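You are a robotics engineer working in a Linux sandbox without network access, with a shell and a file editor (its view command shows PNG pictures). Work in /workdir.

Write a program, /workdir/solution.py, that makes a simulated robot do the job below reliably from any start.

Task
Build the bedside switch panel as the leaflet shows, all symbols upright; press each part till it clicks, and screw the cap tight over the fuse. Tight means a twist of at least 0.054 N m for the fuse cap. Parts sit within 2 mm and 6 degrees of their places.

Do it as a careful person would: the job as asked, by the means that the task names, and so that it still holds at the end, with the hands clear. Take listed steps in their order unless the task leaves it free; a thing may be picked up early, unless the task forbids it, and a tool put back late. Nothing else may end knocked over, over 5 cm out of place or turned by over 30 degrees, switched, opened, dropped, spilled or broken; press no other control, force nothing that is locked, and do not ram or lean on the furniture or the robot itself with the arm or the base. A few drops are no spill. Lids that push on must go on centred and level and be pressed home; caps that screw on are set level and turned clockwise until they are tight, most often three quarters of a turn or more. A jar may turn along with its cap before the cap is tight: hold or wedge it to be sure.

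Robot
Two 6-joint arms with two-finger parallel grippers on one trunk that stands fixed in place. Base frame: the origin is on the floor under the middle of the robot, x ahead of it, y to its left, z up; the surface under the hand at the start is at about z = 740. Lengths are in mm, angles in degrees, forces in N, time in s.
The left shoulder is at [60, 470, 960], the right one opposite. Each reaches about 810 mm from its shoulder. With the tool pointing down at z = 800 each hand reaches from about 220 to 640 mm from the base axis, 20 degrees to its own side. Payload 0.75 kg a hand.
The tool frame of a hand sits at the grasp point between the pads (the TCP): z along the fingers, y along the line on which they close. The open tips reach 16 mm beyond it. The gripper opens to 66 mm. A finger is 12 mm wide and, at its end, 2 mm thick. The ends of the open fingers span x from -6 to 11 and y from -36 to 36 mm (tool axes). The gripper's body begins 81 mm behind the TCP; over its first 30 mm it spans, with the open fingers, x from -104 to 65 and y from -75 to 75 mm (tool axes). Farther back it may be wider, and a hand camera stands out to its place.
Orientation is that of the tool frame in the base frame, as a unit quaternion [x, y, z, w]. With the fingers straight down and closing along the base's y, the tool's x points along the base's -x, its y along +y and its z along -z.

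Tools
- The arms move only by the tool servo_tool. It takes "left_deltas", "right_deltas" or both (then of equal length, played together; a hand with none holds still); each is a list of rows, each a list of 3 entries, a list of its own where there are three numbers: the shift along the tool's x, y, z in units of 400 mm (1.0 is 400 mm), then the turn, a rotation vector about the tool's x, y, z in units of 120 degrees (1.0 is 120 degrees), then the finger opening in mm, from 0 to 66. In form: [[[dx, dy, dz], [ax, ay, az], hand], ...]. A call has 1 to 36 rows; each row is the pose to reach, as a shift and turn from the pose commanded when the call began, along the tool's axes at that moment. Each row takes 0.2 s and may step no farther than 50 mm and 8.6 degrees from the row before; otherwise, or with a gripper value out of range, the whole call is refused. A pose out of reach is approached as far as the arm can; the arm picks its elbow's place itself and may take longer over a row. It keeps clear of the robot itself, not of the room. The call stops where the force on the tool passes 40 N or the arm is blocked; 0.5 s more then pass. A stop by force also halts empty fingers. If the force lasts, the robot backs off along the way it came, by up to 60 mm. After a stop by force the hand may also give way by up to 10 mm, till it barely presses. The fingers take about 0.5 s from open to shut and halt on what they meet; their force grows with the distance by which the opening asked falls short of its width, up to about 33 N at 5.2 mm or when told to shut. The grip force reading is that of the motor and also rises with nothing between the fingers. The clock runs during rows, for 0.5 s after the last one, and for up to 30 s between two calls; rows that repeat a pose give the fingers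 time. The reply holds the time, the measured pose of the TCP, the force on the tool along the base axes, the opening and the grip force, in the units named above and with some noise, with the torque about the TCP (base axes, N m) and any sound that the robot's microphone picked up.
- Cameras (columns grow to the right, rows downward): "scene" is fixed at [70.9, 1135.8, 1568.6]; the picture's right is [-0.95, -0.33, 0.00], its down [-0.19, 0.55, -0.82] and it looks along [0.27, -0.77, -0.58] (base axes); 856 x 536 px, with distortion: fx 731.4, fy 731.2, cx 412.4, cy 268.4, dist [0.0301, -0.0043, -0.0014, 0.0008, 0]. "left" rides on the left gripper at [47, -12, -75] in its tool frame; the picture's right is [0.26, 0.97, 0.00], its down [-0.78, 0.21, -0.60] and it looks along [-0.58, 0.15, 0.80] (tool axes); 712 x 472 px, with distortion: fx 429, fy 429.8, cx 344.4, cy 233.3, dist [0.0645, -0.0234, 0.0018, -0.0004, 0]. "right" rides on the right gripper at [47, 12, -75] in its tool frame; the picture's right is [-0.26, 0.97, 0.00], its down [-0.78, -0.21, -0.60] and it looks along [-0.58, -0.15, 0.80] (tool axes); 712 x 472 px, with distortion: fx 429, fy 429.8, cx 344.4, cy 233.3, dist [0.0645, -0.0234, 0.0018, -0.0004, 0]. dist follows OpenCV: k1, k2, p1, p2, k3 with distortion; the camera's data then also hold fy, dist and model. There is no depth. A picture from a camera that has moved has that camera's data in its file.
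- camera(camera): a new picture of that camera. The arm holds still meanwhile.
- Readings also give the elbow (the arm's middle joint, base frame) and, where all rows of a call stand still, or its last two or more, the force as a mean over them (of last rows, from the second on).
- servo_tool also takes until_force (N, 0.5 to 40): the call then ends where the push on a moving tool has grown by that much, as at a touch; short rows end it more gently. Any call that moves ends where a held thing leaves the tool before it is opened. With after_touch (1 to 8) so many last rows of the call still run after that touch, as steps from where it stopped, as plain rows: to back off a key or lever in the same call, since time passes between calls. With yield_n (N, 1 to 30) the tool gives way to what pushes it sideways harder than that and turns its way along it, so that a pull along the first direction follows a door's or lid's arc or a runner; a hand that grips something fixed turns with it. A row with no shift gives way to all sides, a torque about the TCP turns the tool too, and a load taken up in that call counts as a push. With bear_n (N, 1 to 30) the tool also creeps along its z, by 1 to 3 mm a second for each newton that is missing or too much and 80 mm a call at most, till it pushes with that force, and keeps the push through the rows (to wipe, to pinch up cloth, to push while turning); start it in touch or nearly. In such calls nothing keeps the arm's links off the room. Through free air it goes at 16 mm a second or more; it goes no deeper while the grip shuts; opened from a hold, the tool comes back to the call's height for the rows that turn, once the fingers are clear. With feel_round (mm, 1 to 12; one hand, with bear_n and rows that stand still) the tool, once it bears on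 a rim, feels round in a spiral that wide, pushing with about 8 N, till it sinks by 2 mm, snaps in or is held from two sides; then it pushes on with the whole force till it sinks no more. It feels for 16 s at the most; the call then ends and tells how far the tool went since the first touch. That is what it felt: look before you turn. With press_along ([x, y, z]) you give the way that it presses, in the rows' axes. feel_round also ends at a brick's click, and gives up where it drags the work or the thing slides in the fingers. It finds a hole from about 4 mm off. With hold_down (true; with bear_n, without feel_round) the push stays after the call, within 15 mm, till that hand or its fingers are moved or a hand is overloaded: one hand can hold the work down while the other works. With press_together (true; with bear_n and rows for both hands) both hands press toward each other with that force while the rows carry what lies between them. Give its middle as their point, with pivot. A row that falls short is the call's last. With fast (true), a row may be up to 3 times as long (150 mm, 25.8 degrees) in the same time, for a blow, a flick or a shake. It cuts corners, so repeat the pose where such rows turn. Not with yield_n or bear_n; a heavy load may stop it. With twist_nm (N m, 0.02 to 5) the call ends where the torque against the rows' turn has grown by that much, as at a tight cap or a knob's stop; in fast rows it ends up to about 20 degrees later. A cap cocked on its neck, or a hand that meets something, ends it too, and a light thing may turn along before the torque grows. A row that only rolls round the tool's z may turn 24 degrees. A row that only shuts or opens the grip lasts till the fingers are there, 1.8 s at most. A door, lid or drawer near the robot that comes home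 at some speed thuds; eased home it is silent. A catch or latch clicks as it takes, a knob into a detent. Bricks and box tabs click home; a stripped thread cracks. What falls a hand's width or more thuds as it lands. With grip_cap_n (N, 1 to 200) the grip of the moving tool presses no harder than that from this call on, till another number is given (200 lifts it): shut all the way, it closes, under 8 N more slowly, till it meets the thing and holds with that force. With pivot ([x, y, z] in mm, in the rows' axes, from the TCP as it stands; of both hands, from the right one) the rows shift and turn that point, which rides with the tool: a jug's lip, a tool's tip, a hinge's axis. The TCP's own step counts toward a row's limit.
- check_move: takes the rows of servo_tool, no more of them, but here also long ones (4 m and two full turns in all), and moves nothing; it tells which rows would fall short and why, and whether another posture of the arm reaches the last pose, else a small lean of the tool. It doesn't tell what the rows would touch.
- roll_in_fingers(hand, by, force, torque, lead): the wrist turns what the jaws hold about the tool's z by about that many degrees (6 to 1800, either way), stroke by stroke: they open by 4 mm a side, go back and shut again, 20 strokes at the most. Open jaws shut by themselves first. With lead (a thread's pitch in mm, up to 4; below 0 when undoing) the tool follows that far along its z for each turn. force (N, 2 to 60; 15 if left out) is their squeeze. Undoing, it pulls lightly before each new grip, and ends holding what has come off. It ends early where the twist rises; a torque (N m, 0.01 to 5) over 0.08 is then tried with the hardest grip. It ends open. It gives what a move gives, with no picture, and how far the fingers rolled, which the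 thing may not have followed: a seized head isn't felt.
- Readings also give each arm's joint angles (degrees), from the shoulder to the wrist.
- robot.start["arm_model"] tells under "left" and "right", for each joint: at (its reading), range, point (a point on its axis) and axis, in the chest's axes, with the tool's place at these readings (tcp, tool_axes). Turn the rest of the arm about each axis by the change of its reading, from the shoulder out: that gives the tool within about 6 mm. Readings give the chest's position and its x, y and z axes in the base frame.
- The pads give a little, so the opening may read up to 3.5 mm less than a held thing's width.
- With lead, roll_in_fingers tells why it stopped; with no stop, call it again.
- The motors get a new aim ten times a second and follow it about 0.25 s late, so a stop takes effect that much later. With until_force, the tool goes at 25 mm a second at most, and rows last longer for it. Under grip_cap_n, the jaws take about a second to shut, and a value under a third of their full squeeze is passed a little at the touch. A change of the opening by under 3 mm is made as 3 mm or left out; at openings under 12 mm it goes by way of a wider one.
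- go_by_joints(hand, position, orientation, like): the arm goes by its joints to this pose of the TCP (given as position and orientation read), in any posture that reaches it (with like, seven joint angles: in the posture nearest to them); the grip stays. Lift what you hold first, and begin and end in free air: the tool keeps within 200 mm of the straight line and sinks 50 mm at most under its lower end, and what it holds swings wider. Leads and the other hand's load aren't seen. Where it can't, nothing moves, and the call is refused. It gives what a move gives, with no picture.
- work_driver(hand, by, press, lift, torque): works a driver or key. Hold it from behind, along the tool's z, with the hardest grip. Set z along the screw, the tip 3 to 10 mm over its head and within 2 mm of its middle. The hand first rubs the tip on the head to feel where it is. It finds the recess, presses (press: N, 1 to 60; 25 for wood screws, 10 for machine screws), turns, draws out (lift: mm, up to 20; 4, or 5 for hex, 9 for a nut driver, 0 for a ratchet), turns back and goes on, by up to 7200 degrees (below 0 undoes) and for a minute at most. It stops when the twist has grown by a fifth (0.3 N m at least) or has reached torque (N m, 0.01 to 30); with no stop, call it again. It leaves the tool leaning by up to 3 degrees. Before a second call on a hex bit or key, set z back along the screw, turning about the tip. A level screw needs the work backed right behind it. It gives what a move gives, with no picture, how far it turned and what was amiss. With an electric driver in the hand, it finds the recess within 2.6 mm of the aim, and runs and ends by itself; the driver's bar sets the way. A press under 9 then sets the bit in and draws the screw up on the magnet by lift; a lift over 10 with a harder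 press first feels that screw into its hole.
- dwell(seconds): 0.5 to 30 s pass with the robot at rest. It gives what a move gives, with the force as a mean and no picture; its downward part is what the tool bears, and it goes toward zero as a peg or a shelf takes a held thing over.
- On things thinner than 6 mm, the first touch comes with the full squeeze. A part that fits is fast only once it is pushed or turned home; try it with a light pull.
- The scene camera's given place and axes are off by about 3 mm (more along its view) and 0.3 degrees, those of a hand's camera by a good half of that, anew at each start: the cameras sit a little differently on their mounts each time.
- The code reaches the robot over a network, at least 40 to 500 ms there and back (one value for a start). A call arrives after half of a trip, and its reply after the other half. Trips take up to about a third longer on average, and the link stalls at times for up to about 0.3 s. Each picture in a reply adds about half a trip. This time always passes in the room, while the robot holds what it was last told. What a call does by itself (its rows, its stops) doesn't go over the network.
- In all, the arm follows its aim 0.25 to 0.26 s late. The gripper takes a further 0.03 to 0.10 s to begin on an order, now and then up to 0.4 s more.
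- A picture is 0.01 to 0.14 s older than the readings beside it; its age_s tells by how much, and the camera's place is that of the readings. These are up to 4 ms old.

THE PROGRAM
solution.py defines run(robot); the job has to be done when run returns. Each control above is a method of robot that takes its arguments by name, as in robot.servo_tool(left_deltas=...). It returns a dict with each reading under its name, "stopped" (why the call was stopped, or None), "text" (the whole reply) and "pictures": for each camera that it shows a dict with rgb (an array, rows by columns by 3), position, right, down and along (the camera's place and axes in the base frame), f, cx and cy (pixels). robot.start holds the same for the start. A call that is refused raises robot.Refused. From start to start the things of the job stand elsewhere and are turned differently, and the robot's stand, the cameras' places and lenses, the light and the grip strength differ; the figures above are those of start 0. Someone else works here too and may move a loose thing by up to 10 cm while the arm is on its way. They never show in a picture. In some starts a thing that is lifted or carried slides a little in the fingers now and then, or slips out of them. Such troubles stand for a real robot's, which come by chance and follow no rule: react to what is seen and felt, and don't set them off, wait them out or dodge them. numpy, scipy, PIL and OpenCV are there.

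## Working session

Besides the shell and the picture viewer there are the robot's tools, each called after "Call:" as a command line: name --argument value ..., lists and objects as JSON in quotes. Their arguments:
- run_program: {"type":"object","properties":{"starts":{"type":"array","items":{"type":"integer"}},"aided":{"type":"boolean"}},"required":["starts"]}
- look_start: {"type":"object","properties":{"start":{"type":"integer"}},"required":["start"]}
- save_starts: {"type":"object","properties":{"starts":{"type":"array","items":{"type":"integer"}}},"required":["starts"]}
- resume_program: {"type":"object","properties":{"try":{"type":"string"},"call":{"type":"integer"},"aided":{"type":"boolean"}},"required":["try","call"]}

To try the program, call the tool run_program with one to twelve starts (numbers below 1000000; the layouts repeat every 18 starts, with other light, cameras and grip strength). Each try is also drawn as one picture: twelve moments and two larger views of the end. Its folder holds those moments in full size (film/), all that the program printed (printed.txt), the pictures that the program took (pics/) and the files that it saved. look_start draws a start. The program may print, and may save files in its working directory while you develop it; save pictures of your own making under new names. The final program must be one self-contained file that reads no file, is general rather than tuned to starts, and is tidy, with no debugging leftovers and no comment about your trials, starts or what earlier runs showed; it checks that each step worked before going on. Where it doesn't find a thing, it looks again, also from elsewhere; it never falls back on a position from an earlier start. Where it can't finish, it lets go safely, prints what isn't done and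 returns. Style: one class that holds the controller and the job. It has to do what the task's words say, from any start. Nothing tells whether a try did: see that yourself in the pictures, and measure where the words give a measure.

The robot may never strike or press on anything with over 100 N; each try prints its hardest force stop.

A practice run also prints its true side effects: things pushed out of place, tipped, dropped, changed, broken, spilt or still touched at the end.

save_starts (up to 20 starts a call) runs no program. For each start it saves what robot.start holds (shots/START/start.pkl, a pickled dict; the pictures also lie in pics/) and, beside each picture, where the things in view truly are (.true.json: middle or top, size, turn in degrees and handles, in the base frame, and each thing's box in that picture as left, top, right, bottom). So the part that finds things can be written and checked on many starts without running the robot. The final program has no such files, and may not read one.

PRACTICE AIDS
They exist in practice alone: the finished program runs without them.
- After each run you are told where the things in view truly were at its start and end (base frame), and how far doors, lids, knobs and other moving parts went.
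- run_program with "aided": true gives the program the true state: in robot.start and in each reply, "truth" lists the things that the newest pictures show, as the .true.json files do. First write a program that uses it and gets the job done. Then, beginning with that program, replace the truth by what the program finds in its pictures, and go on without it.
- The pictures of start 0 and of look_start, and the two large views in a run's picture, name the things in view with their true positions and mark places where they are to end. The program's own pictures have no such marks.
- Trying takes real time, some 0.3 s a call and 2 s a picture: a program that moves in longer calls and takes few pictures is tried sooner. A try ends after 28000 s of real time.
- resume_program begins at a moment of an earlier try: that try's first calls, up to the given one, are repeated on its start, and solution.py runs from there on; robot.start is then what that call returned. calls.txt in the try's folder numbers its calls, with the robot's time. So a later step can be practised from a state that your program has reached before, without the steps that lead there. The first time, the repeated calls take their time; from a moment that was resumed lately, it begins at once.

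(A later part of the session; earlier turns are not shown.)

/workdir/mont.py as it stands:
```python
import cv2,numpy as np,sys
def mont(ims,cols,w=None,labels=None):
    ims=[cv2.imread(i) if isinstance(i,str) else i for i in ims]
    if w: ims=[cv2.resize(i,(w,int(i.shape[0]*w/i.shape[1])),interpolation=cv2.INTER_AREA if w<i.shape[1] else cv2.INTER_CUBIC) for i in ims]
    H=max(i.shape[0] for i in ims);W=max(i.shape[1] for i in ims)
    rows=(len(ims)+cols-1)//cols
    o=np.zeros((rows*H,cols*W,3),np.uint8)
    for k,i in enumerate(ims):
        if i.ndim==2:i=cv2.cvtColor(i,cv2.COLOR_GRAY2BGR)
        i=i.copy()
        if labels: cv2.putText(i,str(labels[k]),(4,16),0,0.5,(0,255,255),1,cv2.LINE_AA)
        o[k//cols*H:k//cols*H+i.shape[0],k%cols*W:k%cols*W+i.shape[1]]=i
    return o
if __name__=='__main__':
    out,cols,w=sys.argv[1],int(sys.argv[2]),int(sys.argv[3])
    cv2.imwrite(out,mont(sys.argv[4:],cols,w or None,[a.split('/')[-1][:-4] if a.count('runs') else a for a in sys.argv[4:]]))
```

View /workdir/v/a.png

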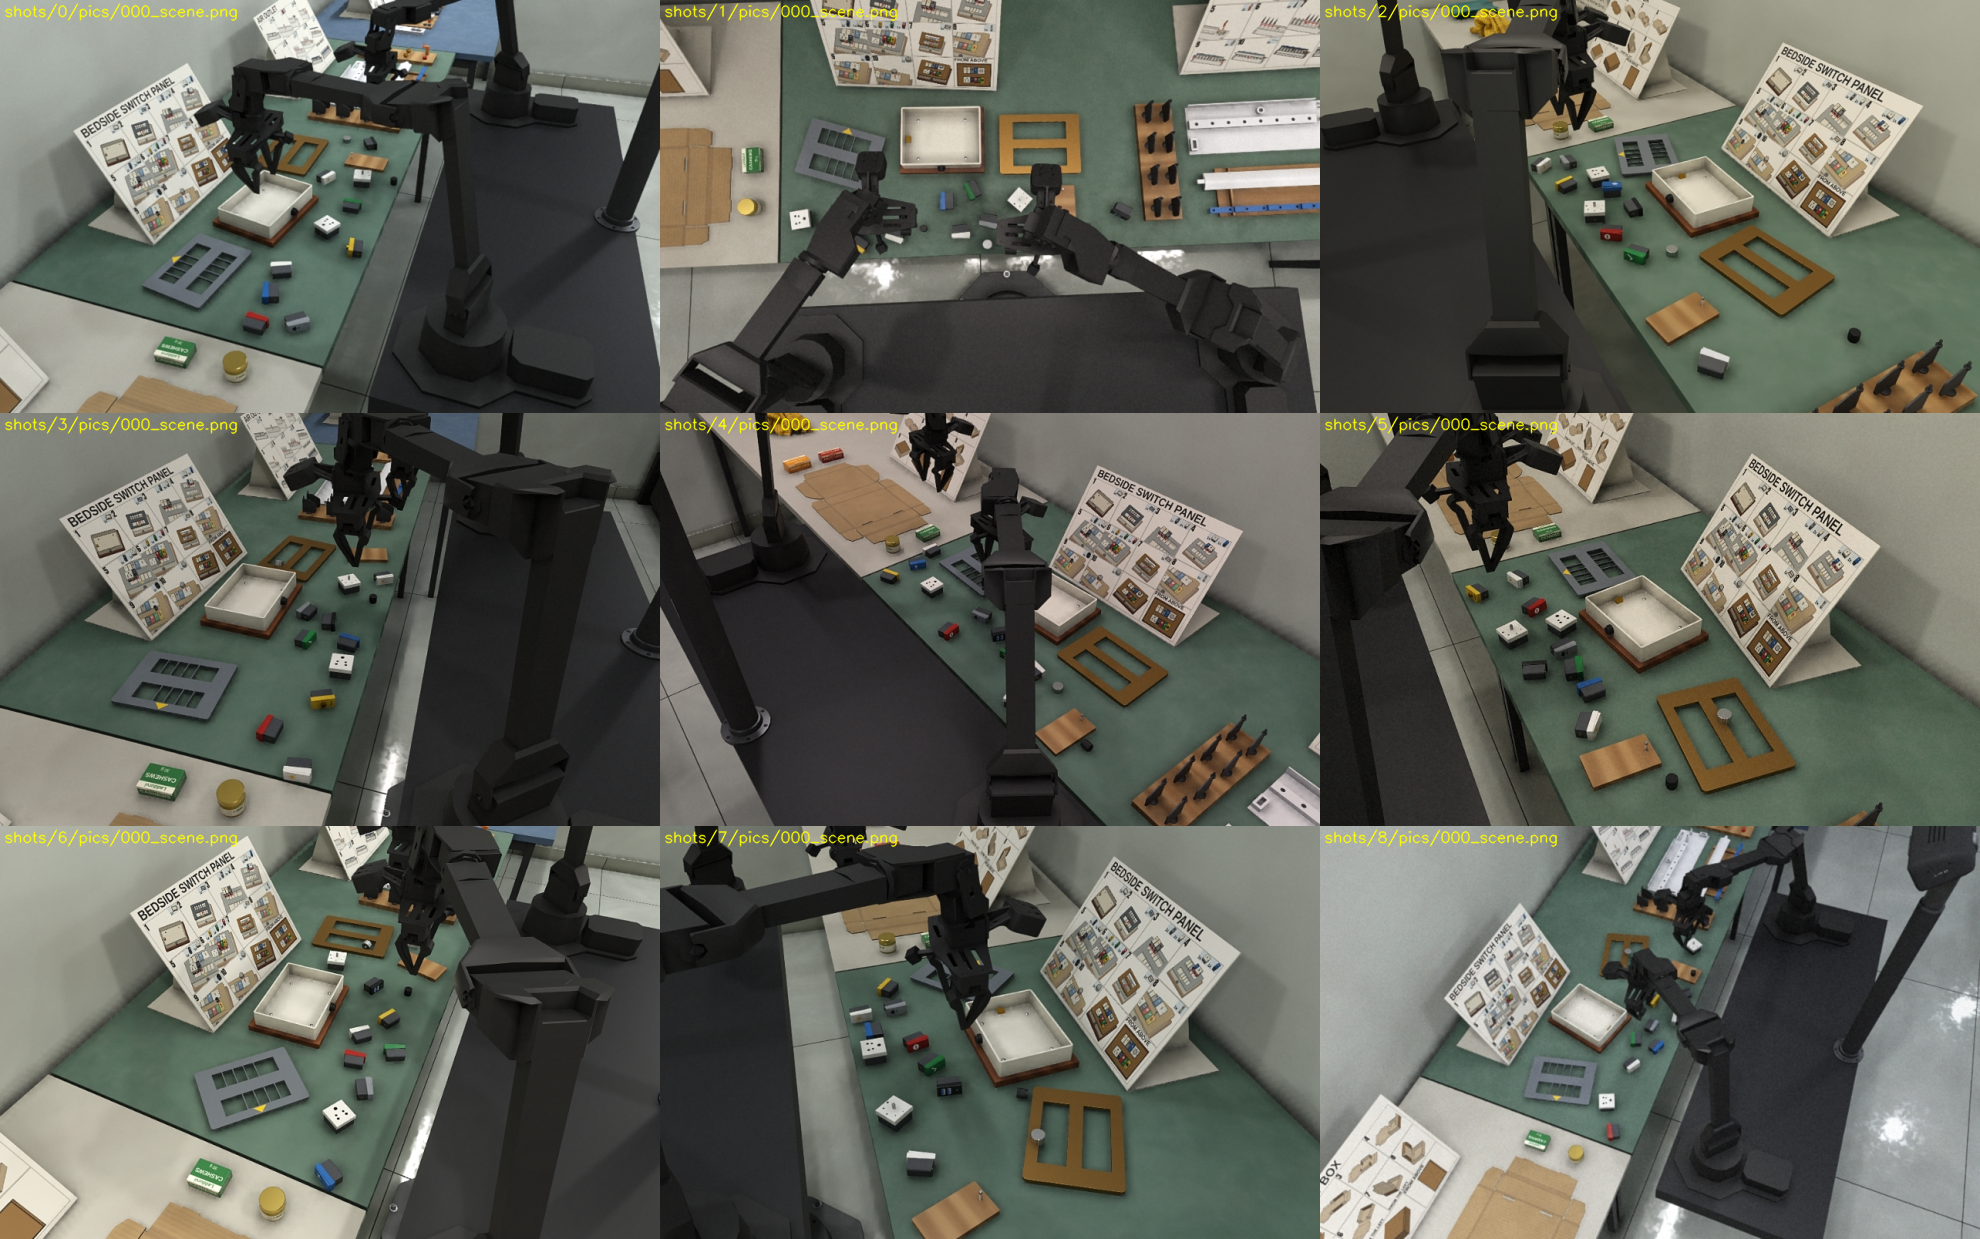

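View /workdir/v/b.png

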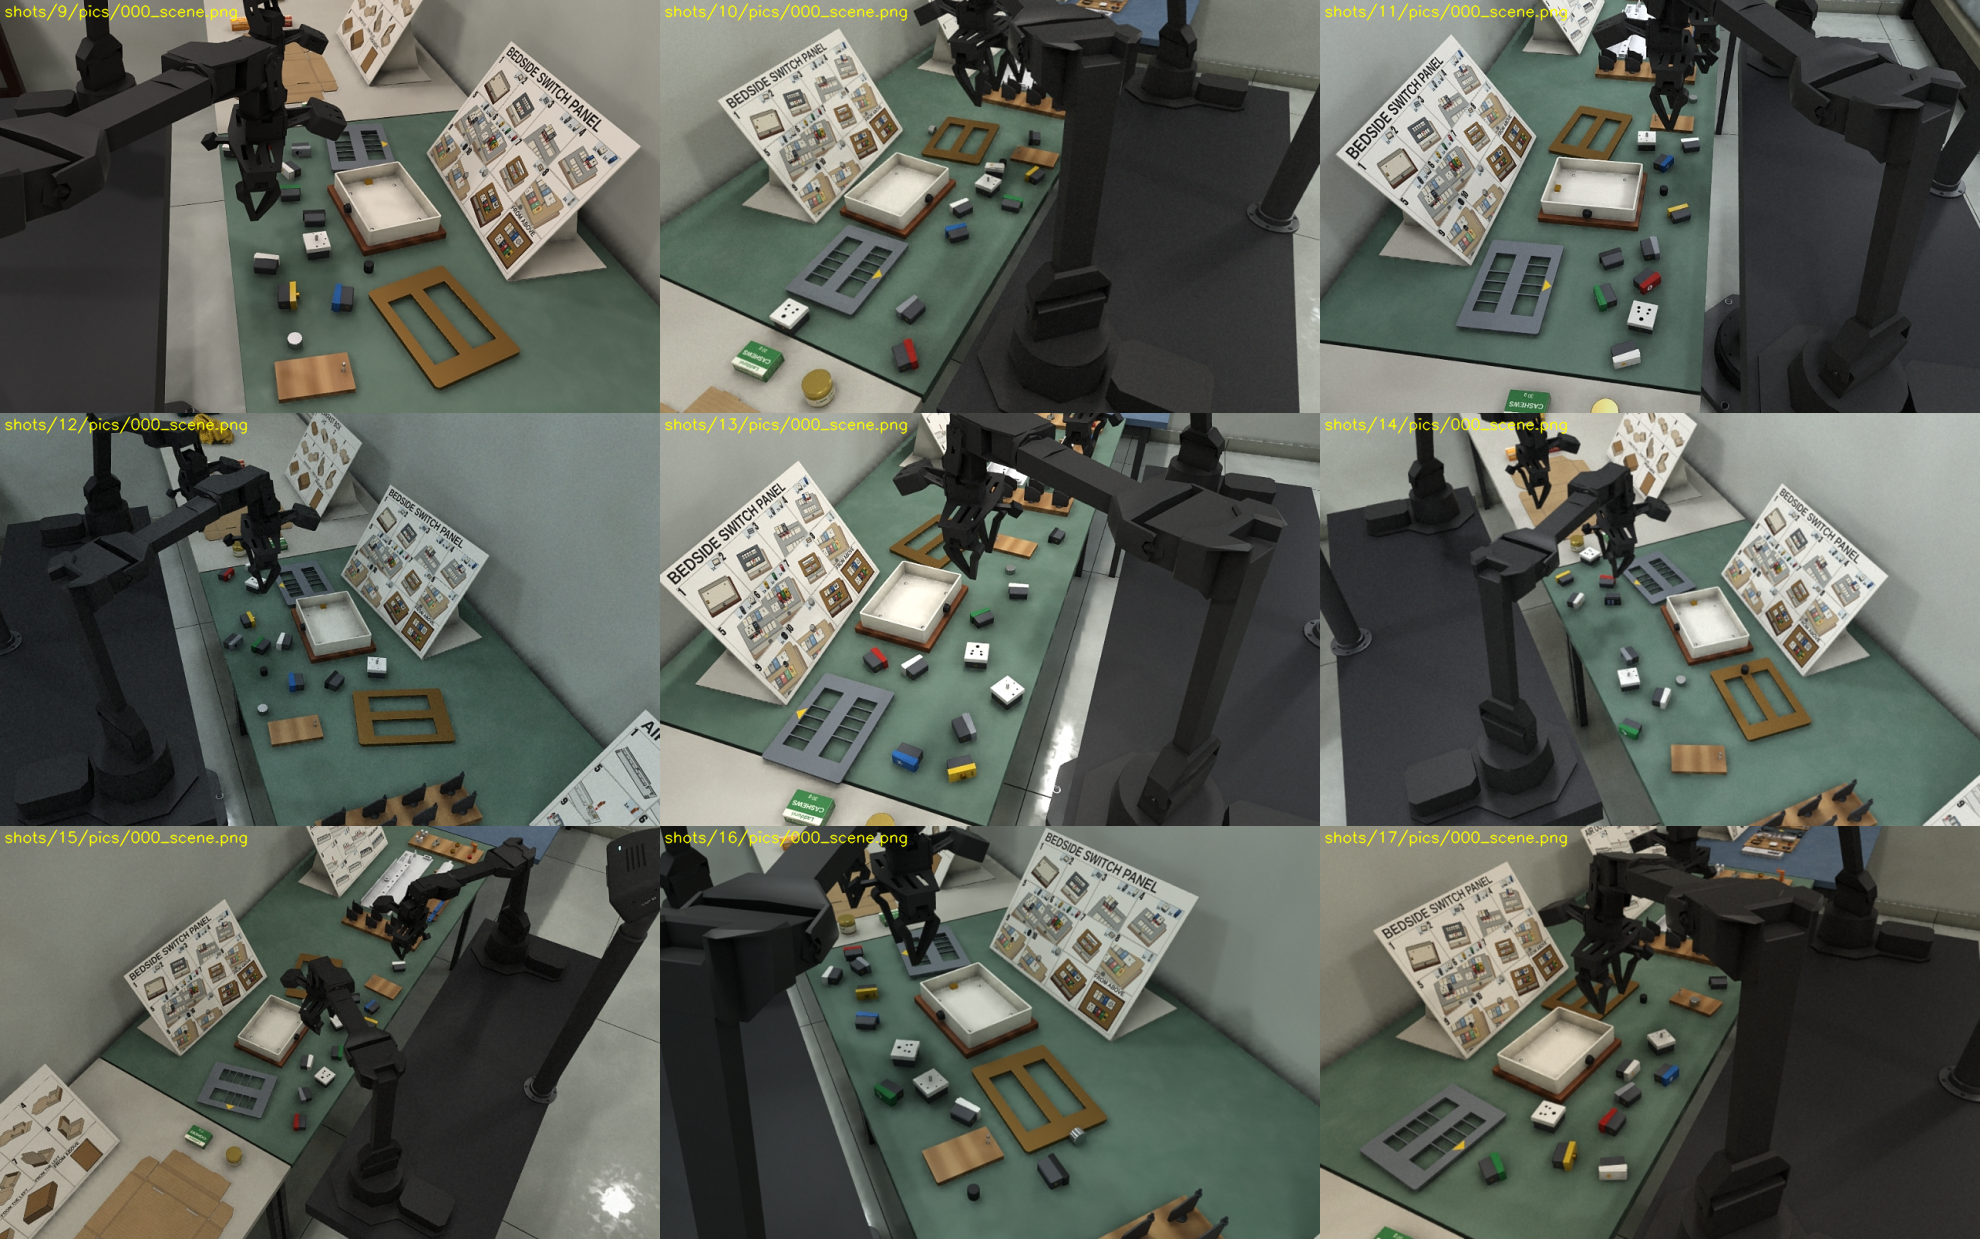

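```bash
cd /workdir; cat > truth.py <<'E'
import json,glob
def truth(i):
    out=[]
    for f in sorted(glob.glob(f'shots/{i}/pics/*.true.json')):
        for t in json.load(open(f))['things']:
            if not any(o['name']==t['name'] and o['centre']==t['centre'] for o in out): out.append(t)
    return out
if __name__=='__main__':
    names={}
    for i in range(18):
        for t in truth(i): names.setdefault(t['name'],[]).append((i,t))
    for n,l in names.items():
        print(n,set(tuple(t['size']) for i,t in l), set(k for i,t in l for k in t))
        print('   '+' | '.join('%d:%d,%d,%d y%d t%d'%(i,*t['centre'],t['yaw'],t['tilt']) for i,t in l))
E
python3 truth.py
```

```text
switch panel base {(216.0, 172.0, 52.0)} {'tilt', 'centre', 'size', 'yaw', 'name', 'box', 'foot_top_z'}
   0:566,102,766 y-100 t0 | 1:579,184,766 y-92 t0 | 2:586,-38,766 y-93 t0 | 3:598,-30,766 y-92 t0 | 4:552,-8,766 y-83 t0 | 5:579,10,766 y-82 t0 | 6:547,-44,766 y-86 t0 | 7:600,-77,766 y-88 t0 | 8:586,119,766 y-14 t0 | 9:601,118,766 y-84 t0 | 10:526,156,766 y-92 t0 | 11:491,46,766 y-179 t0 | 12:572,-90,766 y-93 t0 | 13:589,83,766 y-92 t0 | 14:610,-205,766 y-97 t0 | 15:570,150,766 y-87 t0 | 16:517,56,766 y-84 t0 | 17:519,149,766 y-95 t0
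fuse {(5.0, 5.0, 25.0)} {'tilt', 'centre', 'size', 'yaw', 'name', 'foot_top_z'}
   0:440,-208,756 y-90 t0 | 1:436,-114,756 y-91 t0 | 2:405,-319,756 y-83 t0 | 4:360,-325,756 y-91 t0 | 5:432,-276,756 y-94 t0 | 6:370,-336,756 y-104 t0 | 7:418,-411,756 y-72 t0 | 8:410,-194,756 y-95 t0 | 9:432,-238,756 y-92 t0 | 10:352,-134,756 y-86 t0 | 11:390,-258,756 y-90 t0 | 12:424,-394,756 y-97 t0 | 13:494,-227,756 y-95 t0 | 14:449,-564,756 y-115 t0 | 15:409,-204,756 y-93 t0 | 16:390,-258,756 y-90 t0 | 17:380,-177,756 y-99 t0
grid frame {(198.0, 148.0, 11.0)} {'tilt', 'centre', 'size', 'yaw', 'name', 'box', 'foot_top_z'}
   0:620,347,745 y82 t0 | 1:552,446,745 y72 t0 | 2:580,207,745 y-110 t0 | 3:639,262,745 y-177 t0 | 4:516,228,745 y92 t0 | 5:581,264,745 y-91 t0 | 6:535,213,745 y-132 t0 | 7:566,184,745 y130 t0 | 8:572,361,745 y-166 t0 | 9:613,367,745 y84 t0 | 10:496,383,745 y-88 t0 | 11:593,298,745 y-88 t0 | 12:564,144,745 y-90 t0 | 13:599,414,745 y89 t0 | 14:583,40,745 y-83 t0 | 15:547,384,745 y-166 t0 | 16:527,326,745 y-98 t0 | 17:601,420,745 y-98 t0
light switch {(22.0, 45.0, 35.0)} {'tilt', 'centre', 'size', 'yaw', 'name', 'box', 'foot_top_z'}
   0:448,296,751 y116 t86 | 0:478,-90,751 y-23 t86 | 1:340,308,751 y-19 t86 | 1:341,145,751 y3 t86 | 2:317,277,751 y125 t86 | 2:349,-431,751 y-140 t86 | 3:346,385,751 y-80 t86 | 3:319,-226,751 y-57 t86 | 4:453,381,751 y-86 t86 | 4:375,-160,751 y180 t86 | 5:410,292,751 y20 t86 | 5:372,-187,751 y142 t86 | 6:383,-14,751 y136 t86 | 6:382,-421,751 y-79 t86 | 7:317,103,751 y95 t86 | 7:348,-322,751 y-111 t86 | 8:393,232,751 y-26 t86 | 8:320,13,751 y-166 t86 | 9:436,296,751 y26 t86 | 9:347,8,751 y-107 t86 | 10:380,134,751 y153 t86 | 10:370,-22,757 y-76 t0 | 11:363,410,751 y-63 t86 | 11:292,-164,751 y110 t86 | 12:447,264,751 y-68 t86 | 12:438,-103,751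 y-28 t86 | 13:514,246,751 y154 t86 | 13:387,-46,751 y105 t86 | 14:337,29,751 y136 t86 | 14:407,-370,751 y140 t86 | 15:421,200,751 y23 t86 | 15:360,-311,751 y129 t86 | 16:284,313,751 y-33 t86 | 16:384,-186,751 y-147 t86 | 17:283,357,751 y-59 t86 | 17:371,127,751 y-2 t86
lamp switch {(22.0, 45.0, 35.0)} {'tilt', 'centre', 'size', 'yaw', 'name', 'box', 'foot_top_z'}
   0:363,426,751 y-50 t86 | 1:365,75,751 y-13 t86 | 2:381,259,751 y1 t86 | 3:464,-30,751 y165 t86 | 4:397,65,751 y23 t86 | 5:409,14,751 y99 t86 | 6:322,127,751 y27 t86 | 7:390,104,751 y98 t86 | 8:387,73,751 y-5 t86 | 9:474,376,751 y86 t86 | 10:332,425,751 y168 t86 | 11:349,181,751 y20 t86 | 12:313,-61,751 y132 t86 | 13:374,349,751 y41 t86 | 14:390,-219,751 y6 t86 | 15:367,301,751 y-128 t86 | 16:351,323,751 y-163 t86 | 17:337,192,751 y163 t86
cooling switch {(22.0, 45.0, 35.0)} {'tilt', 'centre', 'size', 'yaw', 'name', 'box', 'foot_top_z'}
   0:443,369,751 y-157 t86 | 1:420,178,751 y-90 t86 | 2:421,80,757 y-112 t0 | 3:343,53,751 y83 t86 | 4:385,354,751 y74 t86 | 5:411,-115,751 y-90 t86 | 6:314,328,751 y-120 t86 | 7:332,31,751 y0 t86 | 8:346,141,751 y-16 t86 | 9:464,-100,751 y-17 t86 | 10:351,211,751 y138 t86 | 11:351,-87,751 y-23 t86 | 12:423,-251,751 y-9 t86 | 13:444,433,751 y-94 t86 | 14:525,193,751 y-68 t86 | 15:354,-98,751 y169 t86 | 16:306,122,751 y-121 t86 | 17:295,107,751 y-9 t86
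fan regulator {(45.0, 45.0, 42.0)} {'tilt', 'centre', 'size', 'yaw', 'name', 'box', 'foot_top_z'}
   0:380,-105,761 y-169 t0 | 1:414,-5,761 y136 t0 | 2:351,19,761 y155 t0 | 3:395,-163,761 y38 t0 | 4:286,-204,761 y-154 t0 | 5:334,92,761 y-166 t0 | 6:536,-239,761 y13 t0 | 7:329,-209,761 y126 t0 | 8:371,-306,761 y62 t0 | 9:445,32,761 y-90 t0 | 10:359,42,761 y173 t0 | 11:401,-158,761 y7 t0 | 12:621,-272,761 y66 t0 | 13:325,254,761 y151 t0 | 14:357,-296,761 y-12 t0 | 15:413,17,761 y-123 t0 | 16:353,-110,761 y-167 t0 | 17:343,24,761 y-126 t0
socket module {(45.0, 45.0, 31.0)} {'tilt', 'centre', 'size', 'yaw', 'name', 'box', 'foot_top_z'}
   0:401,129,755 y-27 t0 | 1:388,539,755 y-173 t0 | 2:416,147,755 y-96 t0 | 3:337,135,755 y-174 t0 | 4:355,229,755 y-84 t0 | 5:433,80,755 y20 t0 | 6:342,215,755 y-120 t0 | 7:323,-36,755 y-92 t0 | 8:410,385,755 y114 t0 | 9:320,404,755 y-20 t0 | 10:507,531,755 y-2 t0 | 11:342,341,755 y-6 t0 | 12:428,163,755 y39 t0 | 13:409,182,755 y-167 t0 | 14:439,194,756 y-153 t0 | 15:345,223,755 y-10 t0 | 16:342,-11,755 y57 t0 | 17:437,311,755 y94 t0
charger module {(22.0, 45.0, 31.0)} {'tilt', 'centre', 'size', 'yaw', 'name', 'box', 'foot_top_z'}
   0:412,-307,751 y31 t86 | 1:377,-260,751 y-30 t86 | 2:433,-1,751 y174 t86 | 3:404,-8,751 y10 t86 | 4:392,-15,751 y68 t86 | 5:339,-20,751 y-113 t86 | 6:417,-191,751 y-22 t86 | 7:437,-164,751 y83 t86 | 8:329,-92,751 y135 t86 | 9:457,116,751 y-97 t86 | 10:339,-216,751 y-159 t86 | 11:421,217,751 y120 t86 | 12:512,-279,751 y-52 t86 | 13:352,-296,751 y170 t86 | 14:433,-5,751 y67 t86 | 15:425,-99,751 y128 t86 | 16:452,-349,751 y180 t86 | 17:314,-271,751 y119 t86
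privacy switch {(22.0, 45.0, 35.0)} {'tilt', 'centre', 'size', 'yaw', 'name', 'box', 'foot_top_z'}
   0:437,455,751 y90 t86 | 1:401,409,751 y75 t86 | 2:354,-59,751 y57 t86 | 3:419,321,751 y176 t86 | 4:295,68,751 y107 t86 | 5:405,171,751 y118 t86 | 6:370,62,751 y102 t86 | 7:407,-24,751 y106 t86 | 8:358,463,751 y-149 t86 | 9:401,428,751 y49 t86 | 10:290,509,751 y48 t86 | 11:346,259,751 y-37 t86 | 12:357,252,751 y141 t86 | 13:595,254,751 y59 t86 | 14:445,70,751 y-123 t86 | 15:331,385,751 y-149 t86 | 16:353,387,751 y-101 t86 | 17:331,268,751 y177 t86
housekeeping switch {(22.0, 45.0, 35.0)} {'tilt', 'centre', 'size', 'yaw', 'name', 'box', 'foot_top_z'}
   0:373,18,751 y93 t86 | 1:446,112,751 y-65 t86 | 2:368,-144,751 y37 t86 | 3:437,66,751 y-8 t86 | 4:367,-85,751 y25 t86 | 5:405,-50,751 y163 t86 | 6:298,7,751 y117 t86 | 7:421,-98,751 y121 t86 | 8:415,140,751 y-158 t86 | 9:422,210,751 y-96 t86 | 10:286,72,751 y96 t86 | 11:418,304,751 y-148 t86 | 12:377,-99,751 y-46 t86 | 13:436,67,751 y140 t86 | 14:308,-422,751 y41 t86 | 15:360,120,751 y26 t86 | 16:284,-85,751 y27 t86 | 17:459,443,751 y56 t86
fuse holder {(22.0, 45.0, 36.0)} {'tilt', 'centre', 'size', 'yaw', 'name', 'box', 'foot_top_z'}
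   0:321,174,751 y-169 t86 | 1:321,400,751 y-36 t86 | 2:338,158,751 y-76 t86 | 3:351,226,751 y-65 t86 | 4:292,346,751 y-155 t86 | 5:312,278,751 y17 t86 | 6:343,-90,751 y153 t86 | 7:389,181,751 y-41 t86 | 8:420,-29,751 y-9 t86 | 9:375,-77,751 y171 t86 | 10:278,-53,751 y166 t86 | 11:300,75,751 y119 t86 | 12:370,14,751 y-176 t86 | 13:353,426,751 y-56 t86 | 14:340,132,751 y-75 t86 | 15:328,-32,751 y94 t86 | 16:335,219,751 y74 t86 | 17:367,369,751 y18 t86
fuse cap {(18.0, 18.0, 19.0)} {'tilt', 'centre', 'size', 'yaw', 'name', 'box', 'foot_top_z'}
   0:300,-131,749 y-77 t0 | 1:354,238,749 y88 t0 | 2:584,-492,749 y145 t0 | 3:326,-128,749 y143 t0 | 4:325,-377,748 y178 t88 | 5:437,-345,749 y-166 t0 | 6:331,-206,749 y50 t0 | 7:558,-222,748 y-115 t88 | 8:331,-186,759 y-119 t0 | 9:528,-35,749 y-179 t0 | 10:369,-71,749 y9 t0 | 11:340,7,749 y150 t0 | 12:361,-191,749 y-32 t0 | 13:521,-128,749 y-159 t0 | 14:621,-379,759 y-176 t0 | 15:542,-80,748 y-162 t88 | 16:331,-327,749 y97 t0 | 17:454,-125,749 y-177 t0
cover plate {(206.0, 156.0, 10.0)} {'tilt', 'centre', 'size', 'yaw', 'name', 'box', 'foot_top_z'}
   0:613,-189,745 y89 t0 | 1:559,-66,745 y-92 t0 | 2:569,-288,745 y-80 t0 | 3:570,-273,745 y82 t0 | 4:536,-247,745 y92 t0 | 5:563,-294,745 y-100 t0 | 6:544,-383,745 y7 t0 | 7:606,-339,745 y-117 t0 | 8:586,-185,745 y-75 t0 | 9:609,-174,745 y-76 t0 | 10:515,-134,745 y-82 t0 | 11:548,-187,745 y80 t0 | 12:617,-424,745 y164 t0 | 13:640,-182,745 y-106 t0 | 14:614,-454,745 y-95 t0 | 15:587,-120,745 y-72 t0 | 16:514,-198,745 y-90 t0 | 17:579,-92,745 y-95 t0
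regulator knob {(24.0, 24.0, 15.0)} {'tilt', 'centre', 'size', 'yaw', 'name', 'foot_top_z'}
   0:486,-315,747 y172 t0 | 1:307,80,747 y173 t0 | 2:435,-167,747 y130 t0 | 3:605,-220,752 y-159 t33 | 4:384,-229,747 y-178 t0 | 5:577,-280,757 y-72 t0 | 6:492,-348,751 y-22 t83 | 7:542,-332,757 y-112 t0 | 8:578,-194,757 y94 t0 | 9:370,-169,747 y106 t0 | 10:608,-135,751 y82 t86 | 11:298,-378,747 y118 t0 | 12:328,-310,747 y-109 t0 | 13:428,-122,747 y52 t0 | 14:471,-342,747 y63 t0 | 15:554,-6,747 y146 t0 | 16:524,-310,751 y3 t83 | 17:334,-155,757 y106 t0
fuse block {(64.0, 112.0, 10.0)} {'tilt', 'centre', 'size', 'yaw', 'name', 'foot_top_z'}
   3:386,-339,745 y-75 t0
```

```bash
cd /workdir; cat > solution.py <<'E'
import numpy as np, time, cv2, pickle
from scipy.spatial.transform import Rotation as Rot
def run(robot):
    s=robot.start
    print([a for a in dir(robot) if not a.startswith('_')])
    cmd={h:(np.array(s[h+'_position']),Rot.from_quat(s[h+'_orientation'])) for h in ('left','right')}
    def move(h,p,R,g=66,**k):
        p0,R0=cmd[h]
        d=R0.inv().apply(np.array(p)-p0); rv=(R0.inv()*R).as_rotvec(degrees=True)
        n=int(max(1,np.ceil(np.linalg.norm(d)/40),np.ceil(np.linalg.norm(rv)/8)))
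        rows=[[list(d*(i+1)/n/400),list(rv*(i+1)/n/120),g] for i in range(n)]
        t=time.time()
        r=robot.servo_tool(**{h+'_deltas':rows},**k)
        cmd[h]=(np.array(p,float),R)
        print(r['text'],list(r['pictures']) if 'pictures' in r else None,'real',time.time()-t, list(r))
        print('cmd',p,R.as_quat())
        return r
    D=Rot.from_quat([0,1,0,0])
    def cam(h):
        t=time.time(); r=robot.camera(camera=h); print(r['text'],time.time()-t)
    move('right',[330,-250,1000],D)
    for p,pitch in (([560,130,1000],25),([640,230,960],25),([640,130,960],25),([640,30,960],25),([630,230,880],25),([630,130,880],25),([630,30,880],25)):
        R=Rot.from_euler('z',-15,degrees=True)*Rot.from_euler('y',-pitch,degrees=True)*D
        move('left',p,R)
        cam('left')
E
python3 - <<'E'
import pickle,numpy as np,cv2
d=pickle.load(open('shots/0/start.pkl','rb'))
def ray(p,u,v):
    K=np.array([[p['f'],0,p['cx']],[0,p['fy'],p['cy']],[0,0,1]])
    x,y=cv2.undistortPoints(np.array([[[u,v]]],float),K,p['dist'])[0,0]
    return p['position'],x*p['right']+y*p['down']+p['along']
def hit(p,u,v,z):
    o,r=ray(p,u,v);return o+r*(z-o[2])/r[2]
P=d['pictures']
print(hit(P['scene'],193,315,742),hit(P['left'],263,305,742),hit(P['right'],428,380,742))
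for z in (900,950,1000): print(hit(P['scene'],96,168,z),hit(P['scene'],243,83,z))
E
```

```text
[775.2075476  297.02704668 742.        ] [770.31550946 323.98817699 742.        ] [ 754.47932544 -101.7997823   742.        ]
[1070.95412523  124.67419943  900.        ] [1026.11626236 -363.9133607   900.        ]
[996.16694865 200.28935054 950.        ] [ 954.68220146 -251.76010309  950.        ]
[ 921.37977207  275.90450164 1000.        ] [ 883.24814056 -139.60684549 1000.        ]
```

```bash
cd /workdir; cat > solution.py <<'E'
import numpy as np, time, cv2, pickle
from scipy.spatial.transform import Rotation as Rot
def run(robot):
    s=robot.start
    print([a for a in dir(robot) if not a.startswith('_')])
    cmd={h:(np.array(s[h+'_position']),Rot.from_quat(s[h+'_orientation'])) for h in ('left','right')}
    def move(h,p,R,g=66,**k):
        p0,R0=cmd[h]
        d=R0.inv().apply(np.array(p)-p0); rv=(R0.inv()*R).as_rotvec(degrees=True)
        n=int(max(1,np.ceil(np.linalg.norm(d)/40),np.ceil(np.linalg.norm(rv)/8)))
        rows=[[list(d*(i+1)/n/400),list(rv*(i+1)/n/120),g] for i in range(n)]
        t=time.time()
        r=robot.servo_tool(**{h+'_deltas':rows},**k)
        cmd[h]=(np.array(p,float),R)
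        print(r['text'],list(r['pictures']) if 'pictures' in r else None,'real',time.time()-t, list(r))
        print('cmd',p,R.as_quat())
        return r
    D=Rot.from_quat([0,1,0,0])
    def cam(h):
        t=time.time(); r=robot.camera(camera=h); print(r['text'],time.time()-t)
    move('right',[330,-250,1000],D)
    def ori(az,pitch,roll): return Rot.from_euler('z',az,degrees=True)*Rot.from_euler('y',-pitch,degrees=True)*D*Rot.from_euler('z',roll,degrees=True)
    move('left',[560,250,1000],ori(-10,60,0))
    move('left',[620,250,1000],ori(-10,80,90))
    move('left',[680,250,1000],ori(-10,90,165))
    cam('left')
    for p in ([790,330,1010],[790,230,1010],[790,130,1010],[780,30,1010],[750,30,920],[760,130,920],[760,230,920],[760,330,920],[730,330,850],[730,230,850],[730,130,850],[730,30,850]):
        az=-5 if p[1]>200 else -25
        move('left',p,ori(az,80,165))
        cam('left')
E
```

```text
(no output)
```

Call:
run_program --starts '[1]'

```text
start 1: the program ran to its end; ended at 34 s after 29 calls; force stops 0; side effects: sp box is still touched; picture: runs/003_start1/film.png
truly, at the start (base frame, mm): switch panel base middle [579.0, 184.0, 766.0], turned -92.0 degrees; fuse middle [436.0, -114.0, 756.0], turned -91.0 degrees; grid frame middle [552.0, 446.0, 745.0], turned 72.0 degrees; light switch middle [340.0, 308.0, 751.0], turned -19.0 degrees; light switch middle [341.0, 145.0, 751.0], turned 3.0 degrees; lamp switch middle [365.0, 75.0, 751.0], turned -13.0 degrees; cooling switch middle [420.0, 178.0, 751.0], turned -90.0 degrees; fan regulator middle [414.0, -5.0, 761.0], turned 136.0 degrees; socket module middle [388.0, 539.0, 755.0], turned -173.0 degrees; charger module middle [377.0, -260.0, 751.0], turned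 -30.0 degrees; privacy switch middle [401.0, 409.0, 751.0], turned 75.0 degrees; housekeeping switch middle [446.0, 112.0, 751.0], turned -65.0 degrees; fuse holder middle [321.0, 400.0, 751.0], turned -36.0 degrees; fuse cap middle [354.0, 238.0, 749.0], turned 88.0 degrees; cover plate middle [559.0, -66.0, 745.0], turned -92.0 degrees; regulator knob middle [307.0, 80.0, 747.0], turned 173.0 degrees
truly, at the end (base frame, mm): switch panel base middle [562.0, 44.0, 766.0], turned -107.0 degrees; fuse middle [436.0, -114.0, 756.0], turned -91.0 degrees; grid frame middle [552.0, 446.0, 745.0], turned 72.0 degrees; light switch middle [340.0, 308.0, 751.0], turned -19.0 degrees; light switch middle [341.0, 145.0, 751.0], turned 3.0 degrees; lamp switch middle [365.0, 75.0, 751.0], turned -13.0 degrees; cooling switch middle [420.0, 178.0, 751.0], turned -90.0 degrees; fan regulator middle [414.0, -5.0, 761.0], turned 136.0 degrees; socket module middle [388.0, 539.0, 755.0], turned -173.0 degrees; charger module middle [377.0, -260.0, 751.0], turned -30.0 degrees; privacy switch middle [401.0, 409.0, 751.0], turned 75.0 degrees; housekeeping switch middle [446.0, 112.0, 751.0], turned -65.0 degrees; fuse cap middle [354.0, 238.0, 749.0], turned 88.0 degrees; cover plate middle [523.0, -164.0, 745.0], turned -107.0 degrees; regulator knob middle [307.0, 80.0, 747.0], turned 173.0 degrees; switch panel leaflet middle [832.0, 224.0, 873.0], turned -94.0 degrees
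1
left_joint angles: [20.1, 58.1, 0.0, 69.6, -172.8, 27.3, 6.7]
left_elbow: [329.0, 371.8, 1067.8]
right_position: [329.2, -251.1, 998.9]
right_orientation: [0.0, 1.0, 0.003, -0.006]
right_contact_force: [1.8, 1.4, -0.4]
right_wrist_torque: [-0.08, 0.02, 0.0]
right_gripper_width: 65.9
right_grip_force: 0.0
right_joint angles: [38.7, -0.9, 0.0, 102.9, 0.7, 78.4, 38.5]
right_elbow: [102.9, -436.1, 1261.1]
left joints allow a turn about the tool's z of: [180.0, -160.0]
chest position: [0.1, 0.2, 960.1]
chest axes: [[1.0, 0.0, 0.0], [0.0, 1.0, -0.0001], [0.0, 0.0001, 1.0]] [] real 1.020829439163208 ['stopped', 'text', 'time_s', 'left_position', 'left_orientation', 'left_contact_force', 'left_wrist_torque', 'left_gripper_width', 'left_grip_force', 'left_joint angles', 'left_elbow', 'right_position', 'right_orientation', 'right_contact_force', 'right_wrist_torque', 'right_gripper_width', 'right_grip_force', 'right_joint angles', 'right_elbow', "left joints allow a turn about the tool's z of", 'chest position', 'chest axes', 'pictures']
cmd [730, 130, 850] [ 0.76312941 -0.06676517  0.60402277  0.21984631]
taken 0.7784645557403564
time_s: 33.2
left_position: [748.9, 126.7, 847.5]
left_orientation: [0.767, -0.043, 0.619, 0.166]
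left_contact_force: [-10.1, 9.3, 4.2]
left_wrist_torque: [0.51, -0.36, -0.59]
left_gripper_width: 65.9
left_grip_force: 0.0
left_joint angles: [29.3, 70.1, 0.0, 44.1, -140.6, 17.5, -24.3]
left_elbow: [324.0, 322.0, 1006.0]
right_position: [329.1, -251.3, 999.0]
right_orientation: [0.0, 1.0, 0.003, -0.006]
right_contact_force: [1.8, 0.8, -0.7]
right_wrist_torque: [-0.03, 0.03, -0.01]
right_gripper_width: 65.9
right_grip_force: 0.0
right_joint angles: [38.7, -0.9, 0.0, 102.9, 0.7, 78.4, 38.5]
right_elbow: [102.9, -436.1, 1261.1]
left joints allow a turn about the tool's z of: [0.0, 0.0]
chest position: [0.1, 0.1, 960.1]
chest axes: [[1.0, 0.0, 0.0], [0.0, 1.0, -0.0001], [0.0, 0.0001, 1.0]] [] real 1.236180305480957 ['stopped', 'text', 'time_s', 'left_position', 'left_orientation', 'left_contact_force', 'left_wrist_torque', 'left_gripper_width', 'left_grip_force', 'left_joint angles', 'left_elbow', 'right_position', 'right_orientation', 'right_contact_force', 'right_wrist_torque', 'right_gripper_width', 'right_grip_force', 'right_joint angles', 'right_elbow', "left joints allow a turn about the tool's z of", 'chest position', 'chest axes', 'pictures']
cmd [730, 30, 850] [ 0.76312941 -0.06676517  0.60402277  0.21984631]
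taken 0.7457854747772217
```

```bash
cd /workdir; ls runs/003_start1 runs/003_start1/pics runs/003_start1/film; head -c 3500 runs/003_start1/printed.txt; cat runs/003_start1/calls.txt | head; python3 mont.py v/a.png 4 480 runs/003_start1/pics/*left.png
```

```text
runs/003_start1:
calls.txt
film
film.png
pics
printed.txt
solution.py

runs/003_start1/film:
00_0s.png
01_8s.png
02_8s.png
03_13s.png
04_13s.png
05_18s.png
06_18s.png
07_24s.png
08_24s.png
09_29s.png
10_29s.png
11_34s.png

runs/003_start1/pics:
000_left.json
000_left.png
000_right.json
000_right.png
000_scene.json
000_scene.png
006_left.json
006_left.png
009_left.json
009_left.png
011_left.json
011_left.png
013_left.json
013_left.png
016_left.json
016_left.png
018_left.json
018_left.png
020_left.json
020_left.png
023_left.json
023_left.png
025_left.json
025_left.png
027_left.json
027_left.png
030_left.json
030_left.png
032_left.json
032_left.png
034_left.json
034_left.png
['Refused', 'start']
time_s: 2.1
left_position: [346.0, 282.2, 980.8]
left_orientation: [0.001, 1.0, 0.004, -0.006]
left_contact_force: [0.7, -1.3, 0.5]
left_wrist_torque: [0.06, 0.19, -0.01]
left_gripper_width: 65.9
left_grip_force: 0.0
left_joint angles: [33.2, -0.7, 0.0, 106.2, 0.1, 75.3, 33.1]
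left_elbow: [107.2, 439.0, 1260.9]
right_position: [330.7, -250.6, 998.1]
right_orientation: [0.001, 1.0, 0.0, -0.007]
right_contact_force: [6.2, 5.0, 1.2]
right_wrist_torque: [-0.16, 0.12, 0.03]
right_gripper_width: 65.9
right_grip_force: 0.1
right_joint angles: [38.8, -0.4, 0.0, 102.5, 0.6, 78.6, 38.7]
right_elbow: [105.2, -434.1, 1260.0]
right joints allow a turn about the tool's z of: [130.0, -210.0]
chest position: [0.1, 0.1, 960.1]
chest axes: [[1.0, 0.0, 0.0], [0.0, 1.0, 0.0], [0.0, 0.0, 1.0]] [] real 0.9199151992797852 ['stopped', 'text', 'time_s', 'left_position', 'left_orientation', 'left_contact_force', 'left_wrist_torque', 'left_gripper_width', 'left_grip_force', 'left_joint angles', 'left_elbow', 'right_position', 'right_orientation', 'right_contact_force', 'right_wrist_torque', 'right_gripper_width', 'right_grip_force', 'right_joint angles', 'right_elbow', "right joints allow a turn about the tool's z of", 'chest position', 'chest axes', 'pictures']
cmd [330, -250, 1000] [0. 1. 0. 0.]
time_s: 4.5
left_position: [557.9, 251.4, 999.6]
left_orientation: [0.066, 0.865, -0.047, 0.495]
left_contact_force: [-3.7, 1.0, 1.5]
left_wrist_torque: [0.04, 0.02, 0.2]
left_gripper_width: 65.9
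left_grip_force: 0.0
left_joint angles: [30.0, 10.8, 0.0, 107.6, -78.7, 17.8, 89.6]
left_elbow: [160.0, 411.9, 1242.9]
right_position: [330.0, -250.7, 997.6]
right_orientation: [0.0, 1.0, 0.0, -0.008]
right_contact_force: [5.8, 5.1, 1.2]
right_wrist_torque: [-0.13, 0.12, 0.02]
right_gripper_width: 65.9
right_grip_force: 0.1
right_joint angles: [38.7, -0.5, 0.0, 102.7, 0.6, 78.5, 38.6]
right_elbow: [104.1, -434.0, 1261.0]
left joints allow a turn about the tool's z of: [260.0, -80.0]
chest position: [0.1, 0.1, 960.1]
chest axes: [[1.0, 0.0, 0.0], [0.0, 1.0, 0.0], [0.0, 0.0, 1.0]] [] real 1.0244815349578857 ['stopped', 'text', 'time_s', 'left_position', 'left_orientation', 'left_contact_force', 'left_wrist_torque', 'left_gripper_width', 'left_grip_force', 'left_joint angles', 'left_elbow', 'right_position', 'right_orientation', 'right_contact_force', 'right_wrist_torque', 'right_gripper_width', 'right_grip_force', 'right_joint angles', 'right_elbow', "left joints allow a turn about the tool's z of", 'chest position', 'chest axes', 'pictures']
cmd [560, 250, 1000] [ 0.07547909  0.86272992 -0.04357787  0.49809735]
time_s: 7.7
left_position: [617.1, 250.5, 996.9]
left_orientation: [0.589, 0.499, 0.406, 0.489]
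left_contact_force: [-7.4, 3.1, 1.3]
left_wrist_torque: [-0.07, 0.14, -0.05]
left_gripper_width: 65.9
left_grip_force: 0.0
left_joint angles: [27.0, 22.2, 0.0, 104.6, -144.7, 30.0, 62.3]
left_elbow: [210.0, 392.9, 1215.0]
right_position: [329.8, -250.8, 997.6]
right_orientation: [0.0, 1.0, 0.001, -0.008]
right_contact_force: [4.9, 3.9, 0.0]
right_wrist_torque: [-0.14, 0.08, -0.01]
right_gripper_width: 65.9
right_grip_force: 0.1
right_joint angles: [38.7, -0.6, 0.0, 102.7, 0.6, 78.5, 38.6]
right_elbow: [104.1, -435.0, 1261.0]
left joints allow a turn about the tool's z of: [240.0, -110.0]
chest position: [0.1, 0.1, 960.1]
chest axes: [[1.0, 0.0, 0.0], [0.0, 1.0, 0.0], [0.0, 0.0, 1.0]] [] real 1.2854819297790527 ['stopped', 'text', 'time_s', 'left_position', 1 2.1 s servo_tool
2 4.5 s servo_tool
3 7.7 s servo_tool
4 10.6 s servo_tool
5 10.9 s camera
6 12.9 s servo_tool
7 13.3 s camera
8 14.8 s servo_tool
9 15.2 s camera
10 16.8 s servo_tool
```

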